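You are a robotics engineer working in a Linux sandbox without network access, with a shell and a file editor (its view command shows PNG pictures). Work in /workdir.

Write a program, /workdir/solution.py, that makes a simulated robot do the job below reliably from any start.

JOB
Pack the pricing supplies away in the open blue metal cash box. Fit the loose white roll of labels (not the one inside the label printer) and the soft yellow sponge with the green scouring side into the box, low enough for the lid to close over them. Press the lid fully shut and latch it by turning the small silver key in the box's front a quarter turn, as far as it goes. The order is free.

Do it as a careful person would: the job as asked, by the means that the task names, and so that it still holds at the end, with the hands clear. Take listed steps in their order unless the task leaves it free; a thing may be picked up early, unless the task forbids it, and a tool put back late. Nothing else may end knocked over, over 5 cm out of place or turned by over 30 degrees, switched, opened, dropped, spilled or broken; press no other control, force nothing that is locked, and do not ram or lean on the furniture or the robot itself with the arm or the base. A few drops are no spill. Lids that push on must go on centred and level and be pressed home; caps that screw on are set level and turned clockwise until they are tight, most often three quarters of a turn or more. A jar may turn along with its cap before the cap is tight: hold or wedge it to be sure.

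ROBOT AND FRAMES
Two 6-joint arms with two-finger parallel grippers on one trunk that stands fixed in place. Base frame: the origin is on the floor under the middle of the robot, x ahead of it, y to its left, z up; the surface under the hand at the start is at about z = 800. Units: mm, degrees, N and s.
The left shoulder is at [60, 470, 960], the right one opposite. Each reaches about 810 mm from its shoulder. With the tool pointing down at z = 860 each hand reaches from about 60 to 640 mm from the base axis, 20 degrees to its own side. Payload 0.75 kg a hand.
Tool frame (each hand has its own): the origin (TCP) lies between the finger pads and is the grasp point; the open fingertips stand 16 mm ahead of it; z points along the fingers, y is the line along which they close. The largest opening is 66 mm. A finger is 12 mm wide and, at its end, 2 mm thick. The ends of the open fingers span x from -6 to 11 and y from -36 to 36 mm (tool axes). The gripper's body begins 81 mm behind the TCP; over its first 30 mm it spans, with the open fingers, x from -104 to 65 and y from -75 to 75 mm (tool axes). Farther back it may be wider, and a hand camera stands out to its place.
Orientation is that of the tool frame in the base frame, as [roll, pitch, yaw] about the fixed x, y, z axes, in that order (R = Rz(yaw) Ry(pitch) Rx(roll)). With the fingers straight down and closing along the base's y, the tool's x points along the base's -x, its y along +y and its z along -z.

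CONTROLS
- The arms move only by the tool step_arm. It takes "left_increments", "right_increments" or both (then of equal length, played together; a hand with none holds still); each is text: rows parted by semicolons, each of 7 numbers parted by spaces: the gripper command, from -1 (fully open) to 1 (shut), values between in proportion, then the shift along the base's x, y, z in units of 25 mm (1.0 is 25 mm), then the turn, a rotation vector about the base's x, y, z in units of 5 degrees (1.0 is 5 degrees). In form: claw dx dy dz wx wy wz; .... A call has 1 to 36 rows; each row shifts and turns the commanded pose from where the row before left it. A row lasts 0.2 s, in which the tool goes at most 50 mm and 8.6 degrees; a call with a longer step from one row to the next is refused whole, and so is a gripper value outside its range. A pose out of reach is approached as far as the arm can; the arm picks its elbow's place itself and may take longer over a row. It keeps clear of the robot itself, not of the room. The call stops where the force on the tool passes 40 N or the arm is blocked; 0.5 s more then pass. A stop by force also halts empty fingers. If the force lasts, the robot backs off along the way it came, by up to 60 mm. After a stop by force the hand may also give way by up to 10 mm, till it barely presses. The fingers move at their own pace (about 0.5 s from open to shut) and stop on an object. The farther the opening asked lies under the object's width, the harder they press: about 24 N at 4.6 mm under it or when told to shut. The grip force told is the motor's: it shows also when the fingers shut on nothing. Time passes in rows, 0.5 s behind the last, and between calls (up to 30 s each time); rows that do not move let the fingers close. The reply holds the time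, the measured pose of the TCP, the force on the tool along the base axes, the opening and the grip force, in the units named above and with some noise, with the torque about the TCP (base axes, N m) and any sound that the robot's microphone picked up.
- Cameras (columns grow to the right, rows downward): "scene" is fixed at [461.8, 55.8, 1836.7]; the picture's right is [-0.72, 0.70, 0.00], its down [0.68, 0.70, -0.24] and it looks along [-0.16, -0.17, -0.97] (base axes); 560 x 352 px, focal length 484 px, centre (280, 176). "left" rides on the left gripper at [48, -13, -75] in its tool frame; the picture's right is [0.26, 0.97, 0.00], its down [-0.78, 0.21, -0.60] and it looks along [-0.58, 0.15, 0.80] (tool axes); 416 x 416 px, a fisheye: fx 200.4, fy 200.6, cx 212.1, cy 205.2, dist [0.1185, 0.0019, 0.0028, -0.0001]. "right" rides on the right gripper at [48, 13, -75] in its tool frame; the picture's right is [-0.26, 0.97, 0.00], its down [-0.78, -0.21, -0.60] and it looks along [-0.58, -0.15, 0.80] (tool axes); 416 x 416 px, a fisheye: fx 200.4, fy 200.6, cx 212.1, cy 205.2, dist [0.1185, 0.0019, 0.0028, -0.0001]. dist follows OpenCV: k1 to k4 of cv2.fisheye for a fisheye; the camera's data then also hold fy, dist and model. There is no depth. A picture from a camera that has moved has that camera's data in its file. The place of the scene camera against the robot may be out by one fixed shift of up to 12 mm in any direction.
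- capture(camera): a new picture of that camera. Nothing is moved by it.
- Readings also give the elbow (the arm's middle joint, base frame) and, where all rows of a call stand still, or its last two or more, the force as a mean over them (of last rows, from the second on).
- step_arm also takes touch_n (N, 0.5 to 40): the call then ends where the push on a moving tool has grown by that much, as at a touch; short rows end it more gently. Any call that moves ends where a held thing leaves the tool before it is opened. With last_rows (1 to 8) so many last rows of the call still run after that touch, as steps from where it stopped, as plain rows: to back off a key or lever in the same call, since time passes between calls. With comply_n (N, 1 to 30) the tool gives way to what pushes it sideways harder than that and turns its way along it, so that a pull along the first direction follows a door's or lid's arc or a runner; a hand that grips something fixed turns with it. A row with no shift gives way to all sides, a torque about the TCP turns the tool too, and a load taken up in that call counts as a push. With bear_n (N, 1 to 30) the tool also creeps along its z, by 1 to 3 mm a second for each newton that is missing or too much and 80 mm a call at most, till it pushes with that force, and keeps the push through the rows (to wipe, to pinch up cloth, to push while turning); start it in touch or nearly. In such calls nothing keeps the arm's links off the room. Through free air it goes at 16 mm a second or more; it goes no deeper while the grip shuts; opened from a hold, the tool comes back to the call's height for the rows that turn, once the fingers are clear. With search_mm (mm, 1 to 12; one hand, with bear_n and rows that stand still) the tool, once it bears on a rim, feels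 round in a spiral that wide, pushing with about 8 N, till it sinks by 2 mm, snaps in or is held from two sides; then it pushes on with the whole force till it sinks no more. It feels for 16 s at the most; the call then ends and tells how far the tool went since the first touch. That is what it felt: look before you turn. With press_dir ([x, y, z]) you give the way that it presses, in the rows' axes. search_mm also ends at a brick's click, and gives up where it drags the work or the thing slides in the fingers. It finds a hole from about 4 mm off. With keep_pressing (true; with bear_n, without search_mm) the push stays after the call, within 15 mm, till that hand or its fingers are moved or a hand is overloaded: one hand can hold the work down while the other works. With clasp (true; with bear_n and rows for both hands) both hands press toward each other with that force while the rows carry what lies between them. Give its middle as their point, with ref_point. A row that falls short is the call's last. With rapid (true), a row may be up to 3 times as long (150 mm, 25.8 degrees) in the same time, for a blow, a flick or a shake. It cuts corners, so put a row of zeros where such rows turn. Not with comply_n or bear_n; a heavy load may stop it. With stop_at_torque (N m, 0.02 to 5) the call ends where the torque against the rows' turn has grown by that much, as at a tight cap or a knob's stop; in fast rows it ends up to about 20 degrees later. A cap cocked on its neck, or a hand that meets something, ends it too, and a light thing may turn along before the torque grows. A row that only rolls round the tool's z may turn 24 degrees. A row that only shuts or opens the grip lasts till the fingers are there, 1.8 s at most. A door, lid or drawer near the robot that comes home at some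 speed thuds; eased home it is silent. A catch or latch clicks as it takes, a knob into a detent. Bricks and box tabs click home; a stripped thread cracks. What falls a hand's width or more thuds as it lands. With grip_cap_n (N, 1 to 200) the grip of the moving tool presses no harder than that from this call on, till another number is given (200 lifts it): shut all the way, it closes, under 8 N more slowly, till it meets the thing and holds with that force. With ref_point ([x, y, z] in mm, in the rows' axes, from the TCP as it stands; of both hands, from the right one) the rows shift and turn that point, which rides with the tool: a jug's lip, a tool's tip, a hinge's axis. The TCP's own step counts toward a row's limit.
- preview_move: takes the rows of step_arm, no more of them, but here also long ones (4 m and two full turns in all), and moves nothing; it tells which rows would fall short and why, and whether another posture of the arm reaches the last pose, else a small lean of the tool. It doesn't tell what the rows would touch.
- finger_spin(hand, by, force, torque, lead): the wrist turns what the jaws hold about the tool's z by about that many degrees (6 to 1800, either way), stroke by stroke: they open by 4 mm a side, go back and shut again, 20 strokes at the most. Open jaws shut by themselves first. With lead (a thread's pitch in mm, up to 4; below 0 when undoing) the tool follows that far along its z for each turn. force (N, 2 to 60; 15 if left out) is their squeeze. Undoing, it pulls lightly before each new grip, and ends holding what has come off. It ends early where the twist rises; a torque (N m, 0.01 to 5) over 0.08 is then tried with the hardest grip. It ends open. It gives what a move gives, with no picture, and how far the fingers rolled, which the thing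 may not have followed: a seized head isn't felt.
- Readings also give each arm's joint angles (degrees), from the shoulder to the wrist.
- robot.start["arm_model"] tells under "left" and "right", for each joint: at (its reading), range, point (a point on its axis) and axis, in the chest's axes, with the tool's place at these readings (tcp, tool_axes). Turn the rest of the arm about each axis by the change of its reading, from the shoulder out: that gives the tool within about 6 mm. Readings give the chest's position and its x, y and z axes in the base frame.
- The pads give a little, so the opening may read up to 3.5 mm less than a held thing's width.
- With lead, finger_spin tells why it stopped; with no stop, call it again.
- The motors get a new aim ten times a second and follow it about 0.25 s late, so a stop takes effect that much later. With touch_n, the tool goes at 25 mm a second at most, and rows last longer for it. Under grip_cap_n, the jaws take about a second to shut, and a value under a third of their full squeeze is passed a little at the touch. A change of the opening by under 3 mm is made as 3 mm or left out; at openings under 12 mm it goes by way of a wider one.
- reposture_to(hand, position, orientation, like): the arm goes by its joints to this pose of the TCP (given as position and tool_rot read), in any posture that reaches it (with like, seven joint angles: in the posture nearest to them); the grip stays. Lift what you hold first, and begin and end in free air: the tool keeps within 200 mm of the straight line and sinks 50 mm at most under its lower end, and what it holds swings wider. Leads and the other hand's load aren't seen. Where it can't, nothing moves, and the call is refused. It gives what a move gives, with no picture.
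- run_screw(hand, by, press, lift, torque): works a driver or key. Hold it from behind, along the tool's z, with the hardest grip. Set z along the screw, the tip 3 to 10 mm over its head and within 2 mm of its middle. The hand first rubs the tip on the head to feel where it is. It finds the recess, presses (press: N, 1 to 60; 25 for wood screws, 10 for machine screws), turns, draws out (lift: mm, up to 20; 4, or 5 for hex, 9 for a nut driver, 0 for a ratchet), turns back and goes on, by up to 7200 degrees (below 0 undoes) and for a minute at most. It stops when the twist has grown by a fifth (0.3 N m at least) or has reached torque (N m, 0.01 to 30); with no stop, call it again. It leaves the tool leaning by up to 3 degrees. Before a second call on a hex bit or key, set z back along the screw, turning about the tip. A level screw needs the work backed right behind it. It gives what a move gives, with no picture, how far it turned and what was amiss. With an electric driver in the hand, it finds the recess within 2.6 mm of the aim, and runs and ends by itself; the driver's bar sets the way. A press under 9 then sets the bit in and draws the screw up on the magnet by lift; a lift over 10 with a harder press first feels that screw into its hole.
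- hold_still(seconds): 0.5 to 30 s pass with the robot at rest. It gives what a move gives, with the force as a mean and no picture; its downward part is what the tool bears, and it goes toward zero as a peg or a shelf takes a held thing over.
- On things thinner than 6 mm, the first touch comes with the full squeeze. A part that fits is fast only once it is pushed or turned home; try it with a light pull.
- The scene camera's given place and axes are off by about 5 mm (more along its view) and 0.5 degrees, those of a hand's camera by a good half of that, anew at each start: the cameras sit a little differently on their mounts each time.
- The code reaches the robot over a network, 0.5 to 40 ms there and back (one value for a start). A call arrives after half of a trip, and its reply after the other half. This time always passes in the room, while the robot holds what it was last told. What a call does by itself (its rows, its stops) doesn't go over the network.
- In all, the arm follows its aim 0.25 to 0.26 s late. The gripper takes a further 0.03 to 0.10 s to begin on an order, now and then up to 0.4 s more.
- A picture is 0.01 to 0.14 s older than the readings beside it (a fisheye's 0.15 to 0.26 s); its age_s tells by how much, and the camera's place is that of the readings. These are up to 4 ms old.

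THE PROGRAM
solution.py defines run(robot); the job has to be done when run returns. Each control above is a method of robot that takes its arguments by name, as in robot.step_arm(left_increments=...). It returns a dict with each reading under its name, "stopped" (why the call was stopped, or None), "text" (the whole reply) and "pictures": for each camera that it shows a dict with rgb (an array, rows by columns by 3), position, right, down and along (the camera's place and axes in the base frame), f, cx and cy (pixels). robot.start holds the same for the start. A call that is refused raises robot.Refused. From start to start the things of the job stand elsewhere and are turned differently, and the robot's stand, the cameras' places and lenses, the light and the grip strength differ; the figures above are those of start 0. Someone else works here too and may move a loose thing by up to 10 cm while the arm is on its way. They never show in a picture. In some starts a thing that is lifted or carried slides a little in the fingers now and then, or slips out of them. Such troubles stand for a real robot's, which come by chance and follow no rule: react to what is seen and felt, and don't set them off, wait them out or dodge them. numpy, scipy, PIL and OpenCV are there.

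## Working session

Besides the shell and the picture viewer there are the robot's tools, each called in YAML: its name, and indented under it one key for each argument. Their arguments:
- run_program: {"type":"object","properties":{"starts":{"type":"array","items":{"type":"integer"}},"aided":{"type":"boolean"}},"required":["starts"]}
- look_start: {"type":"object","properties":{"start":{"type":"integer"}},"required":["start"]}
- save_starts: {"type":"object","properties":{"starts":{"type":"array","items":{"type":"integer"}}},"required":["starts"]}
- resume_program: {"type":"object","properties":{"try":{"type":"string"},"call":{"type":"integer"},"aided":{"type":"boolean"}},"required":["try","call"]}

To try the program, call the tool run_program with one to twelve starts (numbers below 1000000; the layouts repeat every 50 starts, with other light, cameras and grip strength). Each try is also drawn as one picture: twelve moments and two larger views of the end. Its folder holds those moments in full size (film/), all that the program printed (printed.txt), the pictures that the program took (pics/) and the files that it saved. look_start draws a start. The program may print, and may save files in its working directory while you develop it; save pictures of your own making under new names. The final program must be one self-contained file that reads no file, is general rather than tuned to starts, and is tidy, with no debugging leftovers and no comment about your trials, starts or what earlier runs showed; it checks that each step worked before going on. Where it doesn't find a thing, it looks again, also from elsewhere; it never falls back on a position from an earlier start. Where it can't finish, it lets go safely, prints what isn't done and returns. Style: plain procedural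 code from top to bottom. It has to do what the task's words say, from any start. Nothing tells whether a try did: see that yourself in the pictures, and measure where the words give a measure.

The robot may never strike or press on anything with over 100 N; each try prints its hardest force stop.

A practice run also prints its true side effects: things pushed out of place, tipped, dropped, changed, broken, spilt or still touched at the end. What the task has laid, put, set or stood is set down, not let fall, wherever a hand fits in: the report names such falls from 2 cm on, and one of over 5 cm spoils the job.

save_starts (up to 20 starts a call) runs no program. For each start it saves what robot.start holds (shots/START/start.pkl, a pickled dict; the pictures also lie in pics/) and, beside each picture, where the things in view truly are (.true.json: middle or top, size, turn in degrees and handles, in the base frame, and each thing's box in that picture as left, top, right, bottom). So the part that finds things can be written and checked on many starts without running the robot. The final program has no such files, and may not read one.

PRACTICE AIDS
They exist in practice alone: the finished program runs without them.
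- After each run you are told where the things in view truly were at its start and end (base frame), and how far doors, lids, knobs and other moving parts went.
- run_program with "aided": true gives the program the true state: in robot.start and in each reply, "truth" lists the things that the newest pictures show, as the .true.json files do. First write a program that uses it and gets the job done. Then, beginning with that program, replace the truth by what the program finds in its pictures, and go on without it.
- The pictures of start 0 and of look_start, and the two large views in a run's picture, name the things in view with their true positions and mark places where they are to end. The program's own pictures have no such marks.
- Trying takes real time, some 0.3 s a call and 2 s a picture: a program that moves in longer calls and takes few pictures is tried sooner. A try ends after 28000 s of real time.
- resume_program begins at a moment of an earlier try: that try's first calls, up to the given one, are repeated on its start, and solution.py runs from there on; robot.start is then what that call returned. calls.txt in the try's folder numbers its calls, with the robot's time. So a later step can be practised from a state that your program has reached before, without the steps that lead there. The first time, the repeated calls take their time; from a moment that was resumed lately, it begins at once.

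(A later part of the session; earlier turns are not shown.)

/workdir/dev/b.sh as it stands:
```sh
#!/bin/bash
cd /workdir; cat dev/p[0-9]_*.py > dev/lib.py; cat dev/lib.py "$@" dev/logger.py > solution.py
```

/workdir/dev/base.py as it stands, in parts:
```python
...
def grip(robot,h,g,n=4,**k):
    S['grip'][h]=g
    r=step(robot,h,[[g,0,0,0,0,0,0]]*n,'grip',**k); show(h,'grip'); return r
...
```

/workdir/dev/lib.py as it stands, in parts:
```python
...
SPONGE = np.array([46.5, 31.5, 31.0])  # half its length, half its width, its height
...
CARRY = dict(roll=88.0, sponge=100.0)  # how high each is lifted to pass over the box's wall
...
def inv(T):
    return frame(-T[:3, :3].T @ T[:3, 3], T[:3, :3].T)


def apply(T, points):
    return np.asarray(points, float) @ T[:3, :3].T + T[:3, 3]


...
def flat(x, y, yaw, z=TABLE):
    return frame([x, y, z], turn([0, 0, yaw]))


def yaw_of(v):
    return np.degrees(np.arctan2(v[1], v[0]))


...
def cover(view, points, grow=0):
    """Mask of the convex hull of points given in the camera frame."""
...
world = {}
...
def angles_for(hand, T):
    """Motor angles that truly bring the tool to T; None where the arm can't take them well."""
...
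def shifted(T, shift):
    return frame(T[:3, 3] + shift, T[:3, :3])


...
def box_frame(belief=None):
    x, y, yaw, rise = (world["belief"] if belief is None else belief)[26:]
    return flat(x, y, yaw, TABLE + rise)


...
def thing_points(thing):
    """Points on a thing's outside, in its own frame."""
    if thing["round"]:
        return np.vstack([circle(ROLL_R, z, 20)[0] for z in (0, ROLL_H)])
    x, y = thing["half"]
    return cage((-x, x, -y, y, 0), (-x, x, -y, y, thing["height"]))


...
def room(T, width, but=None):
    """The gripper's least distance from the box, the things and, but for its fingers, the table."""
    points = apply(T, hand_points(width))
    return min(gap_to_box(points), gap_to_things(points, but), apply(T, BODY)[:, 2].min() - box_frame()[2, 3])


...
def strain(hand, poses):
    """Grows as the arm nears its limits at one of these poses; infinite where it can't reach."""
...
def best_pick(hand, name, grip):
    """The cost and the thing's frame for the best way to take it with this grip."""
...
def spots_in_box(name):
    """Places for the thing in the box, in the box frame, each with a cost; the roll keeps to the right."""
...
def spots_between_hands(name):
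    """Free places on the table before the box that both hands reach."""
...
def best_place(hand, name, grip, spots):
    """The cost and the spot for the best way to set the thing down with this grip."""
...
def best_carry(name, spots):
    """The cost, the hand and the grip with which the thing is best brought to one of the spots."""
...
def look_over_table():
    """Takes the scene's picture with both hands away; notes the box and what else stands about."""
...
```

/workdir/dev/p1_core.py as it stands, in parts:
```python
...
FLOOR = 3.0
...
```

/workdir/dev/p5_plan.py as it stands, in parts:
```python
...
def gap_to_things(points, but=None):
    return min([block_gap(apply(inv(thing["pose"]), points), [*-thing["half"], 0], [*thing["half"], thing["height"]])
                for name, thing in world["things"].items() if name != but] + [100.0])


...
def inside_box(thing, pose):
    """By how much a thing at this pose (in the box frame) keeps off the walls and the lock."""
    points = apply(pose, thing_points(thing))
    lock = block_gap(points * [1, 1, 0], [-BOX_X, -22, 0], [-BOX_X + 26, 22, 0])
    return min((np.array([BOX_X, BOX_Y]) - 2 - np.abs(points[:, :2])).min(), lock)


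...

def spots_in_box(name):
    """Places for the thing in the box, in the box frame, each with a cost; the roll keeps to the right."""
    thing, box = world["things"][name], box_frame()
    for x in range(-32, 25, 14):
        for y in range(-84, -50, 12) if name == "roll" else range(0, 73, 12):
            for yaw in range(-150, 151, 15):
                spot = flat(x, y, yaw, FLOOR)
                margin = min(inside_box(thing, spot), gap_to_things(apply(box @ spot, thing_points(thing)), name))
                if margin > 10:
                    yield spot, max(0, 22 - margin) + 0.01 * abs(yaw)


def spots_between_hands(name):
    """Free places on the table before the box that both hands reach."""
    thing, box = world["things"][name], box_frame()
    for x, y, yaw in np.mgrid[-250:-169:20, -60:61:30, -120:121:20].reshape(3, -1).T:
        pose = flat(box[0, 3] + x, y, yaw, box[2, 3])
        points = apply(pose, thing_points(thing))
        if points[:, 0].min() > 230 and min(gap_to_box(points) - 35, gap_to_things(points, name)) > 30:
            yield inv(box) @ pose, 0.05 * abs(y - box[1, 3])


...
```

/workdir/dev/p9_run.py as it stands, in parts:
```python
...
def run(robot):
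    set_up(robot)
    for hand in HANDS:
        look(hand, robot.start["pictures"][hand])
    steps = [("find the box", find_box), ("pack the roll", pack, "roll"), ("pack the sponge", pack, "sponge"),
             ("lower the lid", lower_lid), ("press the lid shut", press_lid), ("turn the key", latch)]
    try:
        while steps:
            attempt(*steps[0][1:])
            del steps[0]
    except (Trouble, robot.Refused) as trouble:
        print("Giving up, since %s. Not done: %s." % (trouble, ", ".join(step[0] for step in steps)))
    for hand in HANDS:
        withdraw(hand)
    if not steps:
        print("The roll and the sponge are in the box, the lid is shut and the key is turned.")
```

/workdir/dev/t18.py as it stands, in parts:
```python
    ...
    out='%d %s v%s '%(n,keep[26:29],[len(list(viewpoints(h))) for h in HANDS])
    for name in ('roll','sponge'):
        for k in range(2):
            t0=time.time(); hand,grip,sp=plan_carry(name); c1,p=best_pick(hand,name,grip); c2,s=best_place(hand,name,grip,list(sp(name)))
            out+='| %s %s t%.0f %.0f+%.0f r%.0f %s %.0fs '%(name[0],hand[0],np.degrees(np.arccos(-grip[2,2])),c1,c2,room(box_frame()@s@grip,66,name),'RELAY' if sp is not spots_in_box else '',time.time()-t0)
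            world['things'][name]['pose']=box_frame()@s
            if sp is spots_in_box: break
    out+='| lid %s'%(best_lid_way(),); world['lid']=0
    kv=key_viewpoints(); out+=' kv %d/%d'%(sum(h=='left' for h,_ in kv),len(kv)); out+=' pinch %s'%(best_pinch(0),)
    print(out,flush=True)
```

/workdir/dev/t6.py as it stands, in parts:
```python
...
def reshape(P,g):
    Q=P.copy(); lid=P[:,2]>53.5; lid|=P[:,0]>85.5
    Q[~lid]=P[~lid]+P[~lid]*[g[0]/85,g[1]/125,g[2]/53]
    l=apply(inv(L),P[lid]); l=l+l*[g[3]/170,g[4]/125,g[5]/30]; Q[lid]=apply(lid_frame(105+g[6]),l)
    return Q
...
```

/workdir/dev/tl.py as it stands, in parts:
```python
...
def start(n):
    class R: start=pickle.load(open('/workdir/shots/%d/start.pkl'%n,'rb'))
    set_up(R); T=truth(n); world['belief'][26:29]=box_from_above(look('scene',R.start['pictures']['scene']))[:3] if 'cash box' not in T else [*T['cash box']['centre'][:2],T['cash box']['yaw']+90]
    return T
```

```bash
cd /workdir/dev; python s.py 030 031; cat ../runs/030_start18/trace.txt | cut -c1-230 | sed -n 1,90p
```

```text
030_start18 r:r s:l~ s:r #114thud K-1/-0.0 (l,(36,0,1)) K90/90.0  t=284 cpu 13 R(521,-115,835) S(544,-11,820) B(523,-56,828) L-0.0 K90.0
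031_start1 r:r s:l #80thud K0/-0.0 (l,(36,0,1)) K90/90.0  t=207 cpu 8 R(468,-56,835) S(479,47,820) B(470,1,828) L-0.0 K90.0
031_start3 r:r s:l #84thud K0/-0.0 (l,(36,0,1)) K91/90.0  t=222 cpu 8 R(466,-70,835) S(491,36,820) B(470,1,828) L-0.0 K90.0
031_start6 r:r #45nobox s:l #87thud K0/-0.0 (l,(36,0,1)) K90/90.0  t=233 cpu 9 R(470,-109,835) S(468,-19,820) B(470,-50,828) L-0.0 K90.0
031_start8 r:r s:l #83thud K0/-0.0 (l,(36,0,1)) K90/90.0  t=209 cpu 8 R(469,-71,835) S(488,49,820) B(470,0,828) L-0.0 K90.0
031_start9 r:r s:l #86thud K0/-0.0 (l,(36,0,1)) K91/90.0  t=220 cpu 9 R(469,-58,835) S(471,42,820) B(471,-1,828) L-0.0 K90.0
031_start10 r:r s:l #88thud K0/-0.0 (l,(36,0,1)) K90/90.0  t=214 cpu 9 R(468,-58,835) S(471,40,820) B(472,-2,828) L-0.0 K90.0
031_start12 r:r s:l #87thud K0/-0.0 (l,(36,0,1)) K90/90.0  t=214 cpu 8 R(470,-59,835) S(488,36,820) B(470,1,828) L-0.0 K90.0
031_start13 r:r s:l #86thud K0/-0.0 (l,(36,0,1)) K89/89.0  t=216 cpu 8 R(470,-59,835) S(486,36,820) B(472,0,828) L-0.0 K89.0
031_start14 r:r s:l #89thud K0/-0.0 (l,(36,0,1)) K85/85.5 (l,(36,0,1)) K91/90.0  t=244 cpu 10 R(471,-63,835) S(490,34,820) B(472,-2,828) L-0.0 K90.0
031_start15 r:r s:l #87thud K0/-0.0 (l,(36,0,1)) K90/90.0  t=220 cpu 8 R(468,-58,835) S(487,40,820) B(469,2,828) L-0.0 K90.0
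#0 > find_box () t=0
  #3 < box_from_above (scene:2) = [517.1 -61.2   0.2 789.5] | R(371,-166,831) S(313,192,816) B(521,-50,828) L105.0 K-0.0
  #5 < sight_box (left:3) = [520.9 -53.9 800.5 y0] | R(371,-166,831) S(313,192,816) B(521,-50,828) L105.0 K-0.0
  #7 < sight_box (left:4) = [521.6 -56.6 799.9 y-0] | R(371,-166,831) S(313,192,816) B(521,-50,828) L105.0 K-0.0
  #9 < sight_box (left:5) = [520.6 -58.5 800.3 y-1] | R(371,-166,831) S(313,192,816) B(521,-50,828) L105.0 K-0.0
  #11 < sight_box (left:6) = [521.6 -58.3 800.9 y-1] | R(371,-166,831) S(313,192,816) B(521,-50,828) L105.0 K-0.0
  #13 < sight_box (left:7) = [521.7 -57.4 800.7 y-1] | R(371,-166,831) S(313,192,816) B(521,-50,828) L105.0 K-0.0
  #16 < sight_box (right:8) = [527.6 -52.4 801.8 y-0] | R(371,-166,831) S(313,192,816) B(521,-50,828) L105.0 K-0.0
  #18 < sight_box (right:9) = [528.8 -51.8 800.6 y-0] | R(371,-166,831) S(313,192,816) B(521,-50,828) L105.0 K-0.0
  #20 < sight_box (right:10) = [528.3 -51.4 801.3 y-0] | R(371,-166,831) S(313,192,816) B(521,-50,828) L105.0 K-0.0
  #22 < sight_box (right:11) = [528.9 -50.5 801.5 y0] | R(371,-166,831) S(313,192,816) B(521,-50,828) L105.0 K-0.0
  #24 < sight_box (right:12) = [528.8 -51.2 801.2 y-0] | R(371,-166,831) S(313,192,816) B(521,-50,828) L105.0 K-0.0
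  #26 < box_from_above (scene:13) = [517.1 -61.3   0.2 789.9] | R(371,-166,831) S(313,192,816) B(521,-50,828) L105.0 K-0.0
#26 < find_box  = None | R(371,-166,831) S(313,192,816) B(521,-50,828) L105.0 K-0.0
#26 > pack (roll) t=50
  #26 > locate (roll) t=50
    #27 < box_from_above (scene:14) = [529.2 -50.4   0.2 801.8] | R(371,-166,831) S(313,192,816) B(521,-50,828) L105.0 K-0.0
    #27 < find_thing (roll, scene:14) = [378.8 -167.7 802.9 y0] h62 | R(371,-166,831) S(313,192,816) B(521,-50,828) L105.0 K-0.0
    #27 < find_thing (sponge, scene:14) = [317.5 194.0 802.9 y83] h31 | R(371,-166,831) S(313,192,816) B(521,-50,828) L105.0 K-0.0
  #27 < locate  = None | R(371,-166,831) S(313,192,816) B(521,-50,828) L105.0 K-0.0
  #27 > pick_up (roll) t=50
    #27 < plan_carry (roll) = (right, [2.2 0.0 40.3 y180], spots_in_box) | R(371,-166,831) S(313,192,816) B(521,-50,828) L105.0 K-0.0
    #27 > home_in (right, roll, [2.2 0.0 40.3 y180]) t=50
      #30 < find_thing (roll, right:15) = [377.9 -166.1 802.9 y0] h62 | R(371,-166,831) S(313,192,816) B(521,-50,828) L105.0 K-0.0
      #33 < find_thing (roll, right:16) = [377.5 -165.7 802.9 y0] h62 | R(371,-166,831) S(313,192,816) B(521,-50,828) L105.0 K-0.0
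      #35 < find_thing (roll, right:17) = [377.1 -166.2 802.9 y0] h62 | R(371,-166,831) S(313,192,816) B(521,-50,828) L105.0 K-0.0
    #36 < home_in  = [377.1 -166.2 802.9 y40] | R(371,-166,831) S(313,192,816) B(521,-50,828) L105.0 K-0.0
    #37 line right p [ 379.  -164.3  843.5] err [0.3 0.5 0.4] rot [-0.1  0.2 -0.3] q [ 46.  21. 107.  -5.  42.   4.] F [2.4 1.2 6.1] w 66.0 g 0.0
    #39 fingers right 0 20 -> 56.9 19.3
    #40 line right p [ 379.4 -163.4  914.5] err [ 0.7  1.4 -0.6] rot [ 0.2  0.1 -0.2] q [ 46.  14. 101.  -5.  54.   4.] F [ 0.4  1.1 -9.6] w 56.9 g 19.2
  #41 < pick_up  = None | R(371,-165,903) S(313,192,816) B(521,-50,828) L105.0 K-0.0
  #41 > put_down (right) t=67
    #43 < sight_box (right:20) = [529.7 -50.3 801.8 y-0] | R(516,-111,898) S(313,192,816) B(521,-50,828) L105.0 K-0.0
    #44 line right p [ 525.7 -107.8  908.6] err [-0.3 -0.2 -2.9] rot [-0.1  0.5  0.6] q [ 37.  47.  47.   4.  79. -42.] F [23.9 18.2  1.2] w 56.9 g 19.4
    #45 line right p [ 526.8 -109.5  908.3] err [ 0.8 -1.9 -3.2] rot [-0.4  0.  -0.2] q [ 37.  47.  47.   3.  78. -41.] F [26.2 20.2 -0.7] w 56.9 g 19.3
    #46 line right p [ 526.6 -107.7  874.8] err [ 0.6 -0.1  7.3] rot [ 0.4 -0.2 -0.1] q [ 37.  47.  53.   4.  71. -42.] F [1.6 0.6 4.5] w 56.9 g 19.5
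    #47 line right p [ 527.5 -107.2  846.8] err [1.5 0.4 4.3] rot [ 0.4 -0.5 -0.4] q [ 37.  49.  55.   4.  67. -42.] F [6.  3.8 9.7] w 56.9 g 19.7
    #50 < find_thing (roll, right:21) = [528.6 -107.8 802.8 y0] h62 | R(520,-109,835) S(313,192,816) B(521,-50,828) L105.0 K-0.0
  #50 < put_down  = None | R(520,-109,835) S(313,192,816) B(521,-50,828) L105.0 K-0.0
#50 < pack  = None | R(520,-109,835) S(313,192,816) B(521,-50,828) L105.0 K-0.0
#50 > pack (sponge) t=82
  #50 > locate (sponge) t=82
    #52 < box_from_above (scene:22) = [529.2 -50.3   0.2 801.8] | R(520,-109,835) S(313,192,816) B(521,-50,828) L105.0 K-0.0
    #52 < find_thing (roll, scene:22) = [528.1 -109.4 802.8 y0] h62 | R(520,-109,835) S(313,192,816) B(521,-50,828) L105.0 K-0.0
    #52 < find_thing (sponge, scene:22) = [317.5 194.0 802.8 y84] h31 | R(520,-109,835) S(313,192,816) B(521,-50,828) L105.0 K-0.0
  #52 < locate  = None | R(520,-109,835) S(313,192,816) B(521,-50,828) L105.0 K-0.0
  #52 > pick_up (sponge) t=86
    #52 < plan_carry (sponge) = (left, [-33.9 18.9 24.0 y135], spots_between_hands) | R(520,-109,835) S(313,192,816) B(521,-50,828) L105.0 K-0.0
    #52 > home_in (left, sponge, [-33.9 18.9 24.0 y135]) t=86
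      #55 < find_thing (sponge, left:23) = [320.6 191.8 802.8 y84] h31 | R(520,-109,835) S(313,192,816) B(521,-50,828) L105.0 K-0.0
      #57 < find_thing (sponge, left:24) = [319.5 192.3 802.8 y84] h31 | R(520,-109,835) S(313,192,816) B(521,-50,828) L105.0 K-0.0
      #60 < find_thing (sponge, left:25) = [319.1 191.4 802.8 y83] h31 | R(520,-109,835) S(313,192,816) B(521,-50,828) L105.0 K-0.0
    #63 < home_in  = [319.1 191.4 802.8 y83] | R(520,-109,835) S(313,192,816) B(521,-50,828) L105.0 K-0.0
    #64 line left p [297.9 159.2 827.6] err [ 1.4 -0.8  0.8] rot [-0.4  0.1  0.1] q [ 53.  21. 110.  -2.  51.  92.] F [ 1.5 -3.7  5.8] w 66.0 g 0.0
    #66 fingers left 0 6 -> 27.6 3.8
    #67 line left p [298.8 157.6 912.4] err [ 2.3 -2.3  1.6] rot [-0.6 -0.3 -0.5] q [ 53.  12. 104.  -2.  65.  91.] F [-0.1  2.1 -9.3] w 22.6 g 3.6
  #68 < pick_up  = None | R(520,-109,835) S(316,190,903) B(521,-50,828) L105.0 K-0.0
  #68 > put_down (left) t=107
    #71 < sight_box (left:28) = [529.6 -49.8 801.7 y0] | R(520,-109,835) S(266,-57,895) B(521,-50,828) L105.0 K-0.0
    #72 line left p [290.5 -23.5 901.7] err [-0.2 -0.8 -2.9] rot [ 0.4  0.5 -0.1] q [ 66.  44.  53.  -2.  86. -59.] F [ 13.  -29.    0.5] w 22.6 g 3.9
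    #73 line left p [291.  -23.2 904.4] err [ 0.3 -0.4 -0.1] rot [-0.3 -0.3 -0.1] q [ 66.  43.  55.  -2.  84. -59.] F [  8.7 -19.1  -2.9] w 22.6 g 3.6
    #74 line left p [289.9 -22.4 853. ] err [-0.8  0.4  4.4] rot [-0.5 -0.1  0. ] q [ 66.  45.  60.  -2.  76. -59.] F [ 2.1 -5.6  5.7] w 22.6 g 4.1
    #75 line left p [289.6 -21.8 824.3] err [-1.1  1.   0.8] rot [-0.   0.1  0. ] q [ 66.  47.  62.  -2.  73. -59.] F [-3.4  6.8  5.1] w 22.9 g 4.5
    #78 < find_thing (sponge, left:29) = [275.4 -60.9 802.9 y103] h31 | R(520,-109,835) S(266,-61,816) B(521,-50,828) L105.0 K-0.0
  #78 < put_down  = None | R(520,-109,835) S(266,-61,816) B(521,-50,828) L105.0 K-0.0
  #78 > locate (sponge) t=128
    #80 < box_from_above (scene:30) = [529.2 -50.3   0.2 801.8] | R(520,-109,835) S(266,-61,816) B(521,-50,828) L105.0 K-0.0
    #80 < find_thing (roll, scene:30) = [528.1 -109.4 802.9 y0] h62 | R(520,-109,835) S(266,-61,816) B(521,-50,828) L105.0 K-0.0
    #80 < find_thing (sponge, scene:30) = [272.4 -61.9 802.9 y103] h31 | R(520,-109,835) S(266,-61,816) B(521,-50,828) L105.0 K-0.0
  #80 < locate  = None | R(520,-109,835) S(266,-61,816) B(521,-50,828) L105.0 K-0.0
  #80 > pick_up (sponge) t=135
    #80 < plan_carry (sponge) = (right, [-34.9 19.9 23.8 y135], spots_in_box) | R(520,-109,835) S(266,-61,816) B(521,-50,828) L105.0 K-0.0
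    #80 > home_in (right, sponge, [-34.9 19.9 23.8 y135]) t=135
      #84 < find_thing (sponge, right:31) = [274.6 -61.5 802.9 y103] h31 | R(520,-109,835) S(266,-61,816) B(521,-50,828) L105.0 K-0.0
      #87 < find_thing (sponge, right:32) = [273.2 -61.2 802.9 y103] h31 | R(520,-109,835) S(266,-61,816) B(521,-50,828) L105.0 K-0.0
      #90 < find_thing (sponge, right:33) = [272.9 -61.1 802.9 y103] h31 | R(520,-109,835) S(266,-61,816) B(521,-50,828) L105.0 K-0.0
    #91 < home_in  = [272.9 -61.1 802.9 y103] | R(520,-109,835) S(266,-61,816) B(521,-50,828) L105.0 K-0.0
    #92 line right p [ 261.7 -101.4  826.4] err [ 0.1 -1.8 -0.3] rot [-0.1  0.1 -0.2] q [ 64.  16. 122.  -9.  19.   7.] F [0.9 1.4 6.2] w 66.0 g 0.1
    #94 fingers right 0 6 -> 22.6 4.2
    #95 line right p [263.8 -98.3 912. ] err [2.2 1.3 1.3] rot [ 0.3 -0.1 -0.3] q [ 64.   5. 117.  -7.  34.   5.] F [  0.5   0.3 -10.2] w 20.3 g 3.4
  #96 < pick_up  = None | R(520,-109,835) S(271,-57,903) B(521,-50,828) L105.0 K-0.0
  #96 > put_down (right) t=157
    #98 < sight_box (right:36) = [529.8 -50.4 801.9 y-0] | R(520,-109,835) S(535,-7,897) B(521,-50,828) L105.0 K-0.0
    #99 line right p [498.1 -13.8 905.7] err [-1.5  0.1 -0.7] rot [-0.   0.3  0.2] q [ 54.  55.  33. -23.  78.  53.] F [-19.2 -25.5  -3.2] w 20.3 g 3.4
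    #100 line right p [500.  -15.1 848.9] err [ 0.4 -1.2 -1.4] rot [-0.6  0.2 -0.2] q [ 54.  57.  40. -24.  70.  56.] F [2.4 3.8 5.7] w 20.3 g 3.6
    #101 line right p [501.3 -14.6 824.1] err [ 1.6 -0.7 -1.3] rot [-0.1 -0.3  0.1] q [ 53.  59.  43. -25.  65.  58.] F [ 7.  11.3  6.9] w 20.3 g 4.1
    #104 < find_thing (sponge, right:37) = [549.2 -4.8 803.0 y45] h31 | R(520,-109,835) S(540,-4,820) B(521,-50,828) L105.0 K-0.0
  #104 < put_down  = None | R(520,-109,835) S(540,-4,820) B(521,-50,828) L105.0 K-0.0
#104 < pack  = None | R(520,-109,835) S(540,-4,820) B(521,-50,828) L105.0 K-0.0
#104 > lower_lid () t=172
```

```bash
cd /workdir/dev; cat tl.py; cat > t23.py <<'E'
from tl import *
import lib,time
np.set_printoptions(precision=0,suppress=True,linewidth=200)
def desc(name,hand,grip,spots):
    c1,p=best_pick(hand,name,grip); c2,s=best_place(hand,name,grip,spots); T=box_frame()@s@grip
    return '%s t%.0f pick %.0f place %.0f (strain %.0f room %.0f/%.0f) spot %s yaw %.0f q %s'%(hand,np.degrees(np.arccos(-grip[2,2])),c1,c2,strain(hand,[T,shifted(T,CARRY[name]*Z)]),room(T,66,name),room(shifted(T,CARRY[name]*Z),66,name),s[:2,3],yaw_of(s[:3,0]),angles_for(hand,shifted(T,CARRY[name]*Z))),s
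for n in map(int,sys.argv[1:]):
    T=start(n); S=lib.world['robot'].start
    lib.park=lambda h:None; lib.world['robot'].capture=lambda camera:S
    keep=world['belief'].copy(); v=look_over_table(); world['belief']=keep
    c=np.array(T['sponge']['corners'])[:,:2]; e1=c[1]-c[0];e2=c[2]-c[1]
    if np.linalg.norm(e1)<np.linalg.norm(e2): e1=e2
    world['things']={'roll':dict(pose=flat(*T['label roll']['centre'][:2],0),half=np.array([29.,29]),height=62,round=True),'sponge':dict(pose=flat(*T['sponge']['centre'][:2],yaw_of(e1)),half=SPONGE[:2],height=31,round=False)}
    th=world['things']['sponge']; v["clutter"][cover(v, apply(inv(v["camera"]) @ th["pose"], thing_points(th)[::4]), 14)] = 0
    print(n,keep[26:29])
    sp=list(spots_in_box('roll')); c,h,g=best_carry('roll',sp); d,s=desc('roll',h,g,sp); print(' roll',round(c),d); world['things']['roll']['pose']=box_frame()@s
    sp=list(spots_in_box('sponge')); c,h,g=best_carry('sponge',sp); print(' direct',round(c),desc('sponge',h,g,sp)[0])
    so=list(spots_between_hands('sponge')); c,h,g=best_carry('sponge',so); d,s=desc('sponge',h,g,so); print(' first',round(c),d)
    world['things']['sponge']['pose']=box_frame()@s
    c,h,g=best_carry('sponge',sp); print(' second',round(c),desc('sponge',h,g,sp)[0])
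E
python t23.py 18 23 0
```

```text
import sys,pickle,json; sys.path.insert(0,'/workdir/dev')
from lib import *
np.set_printoptions(precision=1,suppress=True,linewidth=200)
def truth(n):
    T={}
    for c in ('scene','left','right'):
        for t in json.load(open('/workdir/shots/%d/pics/000_%s.true.json'%(n,c)))['things']: T[t['name']+('_top' if 'top' in t else '')]=t
    return T
def start(n):
    class R: start=pickle.load(open('/workdir/shots/%d/start.pkl'%n,'rb'))
    set_up(R); T=truth(n); world['belief'][26:29]=box_from_above(look('scene',R.start['pictures']['scene']))[:3] if 'cash box' not in T else [*T['cash box']['centre'][:2],T['cash box']['yaw']+90]
    return T
18 [521. -50.   0.]
 roll 9 right t12 pick 1 place 2 (strain 2 room 25/54) spot [ -4. -60.] yaw 75 q [ 36.  44.  48.   8.  79. -40.]
 direct 125 left t24 pick 2 place 114 (strain 23 room 5/63) spot [10. 24.] yaw -30 q [ 42.  53.  33.  13.  73. -35.]
 first 2 left t0 pick 1 place 0 (strain 0 room 58/100) spot [-250.  -10.] yaw -80 q [ 66.  41.  53.   0.  86. -59.]
 second 112 right t24 pick 8 place 95 (strain 25 room 7/52) spot [10. 48.] yaw 45 q [ 52.  54.  32. -19.  79.  54.]
23 [521. -50.   0.]
 roll 9 right t12 pick 2 place 2 (strain 2 room 25/54) spot [ -4. -60.] yaw 75 q [ 36.  44.  48.   8.  79. -40.]
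 direct 117 left t24 pick 2 place 105 (strain 32 room 6/64) spot [10. 48.] yaw -45 q [ 53.  56.  29. -19.  81.  53.]
 first 1 left t0 pick 1 place 0 (strain 0 room 58/100) spot [-250.  -10.] yaw -80 q [ 66.  41.  53.   0.  86. -59.]
 second 112 right t24 pick 8 place 95 (strain 25 room 7/52) spot [10. 48.] yaw 45 q [ 52.  54.  32. -19.  79.  54.]
0 [471. -50.   0.]
 roll 3 right t0 pick 2 place 1 (strain 0 room 25/48) spot [ -4. -72.] yaw -75 q [ 40.  39.  56.   0.  85. 115.]
 direct 47 left t12 pick 1 place 41 (strain 14 room 14/60) spot [-4. 36.] yaw -45 q [ 46.  49.  38.   8.  84. -45.]Traceback (most recent call last):
  File "/workdir/dev/t23.py", line 18, in <module>
    so=list(spots_between_hands('sponge')); c,h,g=best_carry('sponge',so); d,s=desc('sponge',h,g,so); print(' first',round(c),d)
                                                                               ~~~~^^^^^^^^^^^^^^^^^
  File "/workdir/dev/t23.py", line 5, in desc
    c1,p=best_pick(hand,name,grip); c2,s=best_place(hand,name,grip,spots); T=box_frame()@s@grip
         ~~~~~~~~~^^^^^^^^^^^^^^^^
  File "/workdir/dev/lib.py", line 838, in best_pick
    outward = yaw_of(thing["pose"][:3, 3] - arms[hand]["shoulder"])
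                                            ~~~~^^^^^^
KeyError: None
```

```bash
cd /workdir/dev; mkdir -p old/v33; cp p*.py old/v33/; python - <<'E'
s=open('p5_plan.py').read()
a=s.index('def spots_in_box'); b=s.index('def spots_between_hands')
s=s[:a]+'''def spots_in_box(name):
    """Places for the thing in either half of the box, in the box frame, each with a cost."""
    thing, box = world["things"][name], box_frame()
    for x, aside, side in np.mgrid[-32:25:14, 24:85:12, -1:2:2].reshape(3, -1).T:
        for yaw in range(-150, 151, 15):
            spot = flat(x, aside * side, yaw, FLOOR)
            margin = min(inside_box(thing, spot), gap_to_things(apply(box @ spot, thing_points(thing)), name))
            if margin > 10:
                yield spot, max(0, 22 - margin) + 0.01 * abs(yaw) + 0.1 * max(0, 60 - aside)


'''+s[b:]
open('p5_plan.py','w').write(s)
s=open('p9_run.py').read()
s=s.replace('''("pack the roll", pack, "roll"), ("pack the sponge", pack, "sponge"),''','''("pack the sponge", pack, "sponge"), ("pack the roll", pack, "roll"),''')
open('p9_run.py','w').write(s)
s=open('t18.py').read()
s=s.replace("for name in ('roll','sponge'):","for name in ('sponge','roll'):").replace("keep=world['belief'].copy();","world['belief'][26]+=7; keep=world['belief'].copy();")
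s=s.replace("out+='| %s %s t%.0f %.0f+%.0f r%.0f %s %.0fs '%(name[0],hand[0],np.degrees(np.arccos(-grip[2,2])),c1,c2,room(box_frame()@s@grip,66,name),'RELAY' if sp is not spots_in_box else '',time.time()-t0)",
"out+='| %s %s t%.0f %.0f+%.0f r%.0f %s %.0fs '%(name[0],hand[0],np.degrees(np.arccos(-grip[2,2])),c1,c2,room(box_frame()@s@grip,66,name),'RELAY' if sp is not spots_in_box else '(%d,%d)'%tuple(s[:2,3]),time.time()-t0)")
s=s.replace("    out+='| lid","    if 0: out+='| lid").replace("    kv=key_v","    if 0: kv=key_v")
open('t18.py','w').write(s)
E
./b.sh; (python t18.py 0 1 2 3 4 5 6 7 8 9 10 11 12 13 14 > /tmp/a.txt &  python t18.py 15 16 17 18 19 20 21 22 23 24 25 26 27 28 29 > /tmp/b.txt; wait); cat /tmp/a.txt /tmp/b.txt
```

```text
0 [478. -50.   0.] v[8, 8] | s l t24 4+28 r15 (10,24) 3s | r r t0 2+3 r25 (-4,-72) 1s 
1 [478.   0.   0.] v[8, 8] | s l t12 1+12 r21 (10,24) 2s | r r t12 1+5 r26 (-4,-72) 2s 
2 [497. -91.   4.] v[8, 8] | s l t0 0+3 r40 RELAY 3s | s r t0 2+7 r22 (10,-36) 2s | r r t24 4+3 r23 (10,72) 2s 
3 [478.   0.   0.] v[8, 8] | s l t12 3+12 r21 (10,24) 2s | r r t12 2+5 r26 (-4,-72) 2s 
4 [ 477. -100.    0.] v[8, 8] | s l t0 0+6 r80 RELAY 2s | s r t0 1+6 r22 (-4,36) 3s | r r t0 2+1 r25 (-4,-72) 2s 
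5 [478.   0.   0.] v[8, 8] | s l t12 1+12 r21 (10,24) 2s | r r t12 2+5 r26 (-4,-72) 2s 
6 [478. -50.   0.] v[8, 8] | s l t24 4+28 r15 (10,24) 2s | r r t0 0+3 r25 (-4,-72) 2s 
7 [528.  50.   0.] v[8, 8] | s l t12 0+12 r19 (10,48) 2s | r l t44 6+24 r14 (24,-72) 3s 
8 [478.   0.   0.] v[8, 8] | s l t12 0+12 r21 (10,24) 2s | r r t12 1+5 r26 (-4,-72) 2s 
9 [478.   0.   0.] v[8, 8] | s l t12 1+12 r21 (10,24) 2s | r r t12 1+5 r26 (-4,-72) 2s 
10 [478.   0.   0.] v[8, 8] | s l t12 1+12 r21 (10,24) 2s | r r t12 1+5 r26 (-4,-72) 2s 
11 [478.   0.   0.] v[8, 8] | s l t12 2+13 r19 (10,36) 2s | r r t12 1+2 r26 (-4,-72) 2s 
12 [478.   0.   0.] v[8, 8] | s l t12 1+12 r21 (10,24) 2s | r r t12 1+5 r26 (-4,-72) 2s 
13 [478.   0.   0.] v[8, 8] | s l t12 2+13 r19 (10,36) 2s | r r t12 1+2 r26 (-4,-72) 2s 
14 [478.   0.   0.] v[8, 8] | s l t12 1+13 r19 (10,36) 2s | r r t12 1+2 r26 (-4,-72) 2s 
15 [478.   0.   0.] v[8, 8] | s l t12 3+12 r21 (10,24) 2s | r r t12 2+5 r26 (-4,-72) 2s 
16 [526. 104.   0.] v[8, 8] | s l t0 0+9 r22 (10,36) 2s | r r t0 1+4 r90 RELAY 3s | r l t34 3+2 r24 (10,-72) 2s 
17 [478.   0.   0.] v[8, 8] | s l t12 1+13 r19 (10,36) 2s | r r t12 3+2 r26 (-4,-72) 2s 
18 [528. -50.   0.] v[8, 8] | s l t0 1+0 r67 RELAY 3s | s r t12 1+12 r19 (10,-48) 2s | r r t34 3+14 r20 (10,60) 2s 
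19 [478.   0.   0.] v[8, 8] | s l t12 1+12 r21 (10,24) 2s | r r t12 1+5 r26 (-4,-72) 2s 
20 [478.   0.   0.] v[8, 8] | s l t12 1+13 r19 (10,36) 2s | r r t12 1+2 r26 (-4,-72) 2s 
21 [478.   0.   0.] v[8, 8] | s l t12 0+13 r19 (10,36) 2s | r r t12 2+2 r26 (-4,-72) 2s 
22 [560. 134.  -3.] v[8, 6] | s l t0 2+13 r19 (10,36) 3s | r r t0 2+7 r100 RELAY 3s | r l t24 2+7 r18 (-18,-60) 2s 
23 [528. -50.   0.] v[8, 8] | s l t0 1+0 r96 RELAY 3s | s r t12 1+12 r19 (10,-48) 2s | r r t34 6+14 r20 (10,60) 2s 
24 [478.   0.   0.] v[8, 8] | s l t12 1+13 r19 (10,36) 2s | r r t12 1+2 r26 (-4,-72) 2s 
25 [478.  50.   0.] v[8, 8] | s l t0 2+7 r22 (10,36) 2s | r l t34 2+2 r24 (10,-72) 2s 
26 [530.  71.  -2.] v[8, 8] | s l t12 0+12 r19 (10,36) 2s | r r t0 1+3 r84 RELAY 4s | r l t34 3+12 r18 (10,-72) 3s 
27 [478.   0.   0.] v[8, 8] | s l t12 0+13 r19 (10,36) 2s | r r t12 2+2 r26 (-4,-72) 2s 
28 [528.  50.   0.] v[8, 8] | s l t12 1+12 r19 (10,36) 2s | r r t34 5+27 r20 (-4,-60) 5s 
29 [478.   0.   0.] v[8, 8] | s l t12 0+13 r19 (10,36) 2s | r r t12 4+2 r26 (-4,-72) 2s 
```

```bash
cd /workdir/dev; python - <<'E'
import cv2,numpy as np
ims=[cv2.imread('/workdir/shots/%d/pics/000_scene.png'%n) for n in (0,2,7,11,16,22)]
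cv2.imwrite('a.png',np.vstack([np.hstack(ims[i:i+3]) for i in (0,3)]))
E
cat e15.py; cat v2.py
```

```text
def run(robot):
    set_up(robot)
    for hand in HANDS: look(hand, robot.start["pictures"][hand])
    find_box(); locate('sponge'); name='sponge'
    hand,g0,_=plan_carry(name); side=np.sign(g0[1,3]); take_turn(hand); home=best_pick(hand,name,g0)[1]
    for bite,force in CONF:
        back=unit([-1,side,0]); grip=tip_at([-48,33*side,8]-bite*back,axes(-Z,np.cross(back,Z)))
        try: pose=home_in(hand,name,grip)
        except Trouble:
            locate(name); take_turn(hand); pose=home_in(hand,name,grip)
        goal=pose@grip
        line(hand,[goal],4,free=False,rest=2); settle(hand,goal,4,1)
        s0=TRUTH()['sponge']['centre']; e=tool(hand)[:3,3]-goal[:3,3]
        set_fingers(hand,0,force); o='bite %d F %d e%s w%.1f'%(bite,force,e,arms[hand]['width']); z0=tool(hand)[2,3]
        for k,d in enumerate(([0,0,100],[0,-60,100],[30,0,100],[0,-60,100],[0,0,100])):
            r=line(hand,[shifted(goal,d)],8 if k==0 else 15,rest=3); t=TRUTH()['sponge']
            if k%2==0: o+=' | droop %.0f low %.0f w%.1f g%.1f'%(816+tool(hand)[2,3]-z0-t['centre'][2],803+tool(hand)[2,3]-z0-np.array(t['corners'])[:,2].min(),arms[hand]['width'],r[hand+'_grasp_force'])
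            if r['stopped']: o+=' STOP'; break
        dbg('RES',o)
        line(hand,[shifted(goal,20*Z)],8); line(hand,[shifted(goal,-2*Z)],4,free=False,rest=2); set_fingers(hand,66); raise_hand(hand,90)
        if not find_thing(name,look(hand),around(pose[:3,3],110)): locate(name); take_turn(hand)
CONF=[(17,6),(22,6),(27,6),(17,4),(22,4),(27,4),(17,9),(22,9),(27,9),(22,14),(27,14),(27,24)]
import sys,pickle; sys.path.insert(0,'/workdir/dev')
from lib import *
# v2.py cols size run:idx ...   draws the believed box outline and the masked part
n,size=int(sys.argv[1]),int(sys.argv[2]); ims=[]
for a in sys.argv[3:]:
    r,i=a.split(':'); v=pickle.load(open('/workdir/runs/%s/views.pkl'%r,'rb'))[int(i)]
    p=prepare(v['pic']); im=(255*(v['pic']['rgb'][...,::-1]/255.)**0.7).astype(np.uint8); im[~v['free']]=im[~v['free']]//2+np.uint8([0,0,60])
    s=size/max(im.shape[:2]); im=cv2.resize(im,None,fx=s,fy=s,interpolation=cv2.INTER_CUBIC if s>1 else cv2.INTER_AREA)
    C=inv(v['camera'])@v['box']
    for uv in project(p,apply(C,box_outline(inv(C)[:3,3],v['lid'])[0])): cv2.circle(im,tuple(np.int32((uv+0.5)*s)),1,(0,255,255),-1)
    c=np.zeros((size,size,3),np.uint8); c[:im.shape[0],:im.shape[1]]=im[:size,:size]; cv2.putText(c,a,(4,16),0,0.5,(0,255,0),1); ims.append(c)
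while len(ims)%n: ims.append(ims[0]*0)
cv2.imwrite('/workdir/dev/a.png',np.vstack([np.hstack(ims[i:i+n]) for i in range(0,len(ims),n)]))
```

View /workdir/dev/a.png

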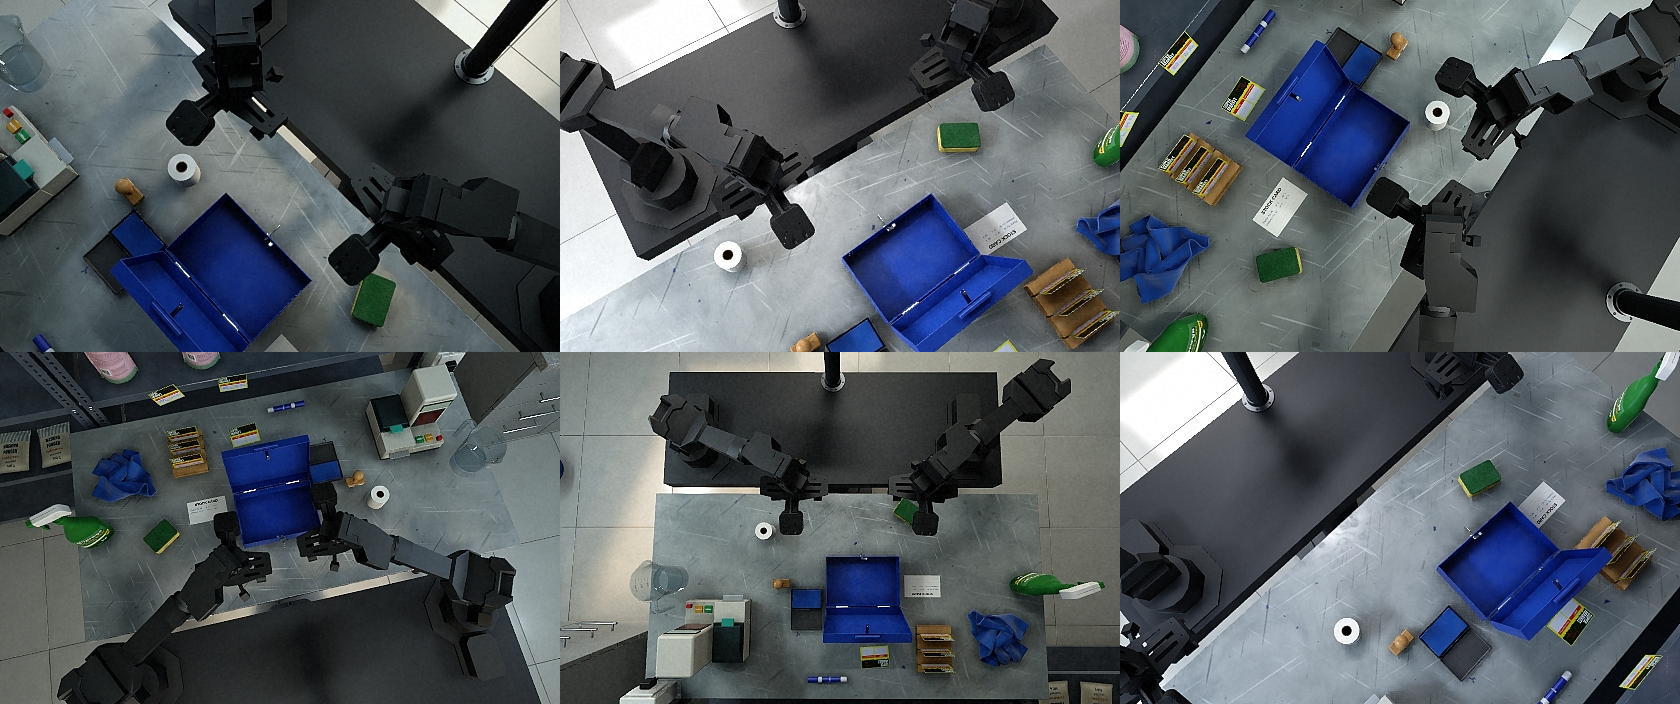

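run_program:
  starts: [23]
  aided: true

```text
start 23: the program ran to its end; ended at 292 s after 145 calls; force stops 0; side effects: none; picture: runs/034_start23/film.png
truly, at the start (base frame, mm): label roll middle [433.0, -232.0, 831.0], turned 170.0 degrees; cash box top [528.0, -50.0, 803.0], turned -90.0 degrees; sponge middle [506.0, 279.0, 816.0]; cash box lid middle [651.0, -50.0, 933.0], turned to 105.0 degrees (shut 0.0, open 105.0); cash box key middle [431.0, -46.0, 826.0], turned to -0.0 degrees (shut 0.0, open 90.0); cash box middle [521.0, -50.0, 828.0], turned -90.0 degrees; rubber stamp middle [580.0, -330.0, 839.0], turned -90.0 degrees
truly, at the end (base frame, mm): cash box lid middle [518.0, -54.0, 876.0], turned to -0.0 degrees (shut 0.0, open 105.0); cash box key middle [431.0, -50.0, 832.0], turned to 90.0 degrees (shut 0.0, open 90.0); spray bottle middle [575.0, 530.0, 935.0], turned -70.0 degrees; rubber stamp middle [580.0, -330.0, 839.0], turned -90.0 degrees
truly, parts that move: cash box lid turns from 0 (shut) to 105 (open) degrees: 105 at the start, -0 to 105 on the way, -0 at the end; cash box key turns from 0 (shut) to 90 (open) degrees: -0 at the start, -0 to 90 on the way, 90 at the end; spray bottle trigger turns from 0 (shut) to 20 (open) degrees: -0 at the start, -0 to -0 on the way, -0 at the end; label station lid turns from 0 (shut) to 105 (open) degrees: -0 at the start, -0 to -0 on the way, -0 at the end; clear key slides from 0 (shut) to 3 (open) mm: -0 at the start, -0 to -0 on the way, -0 at the end
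The roll and the sponge are in the box, the lid is shut and the key is turned.
```

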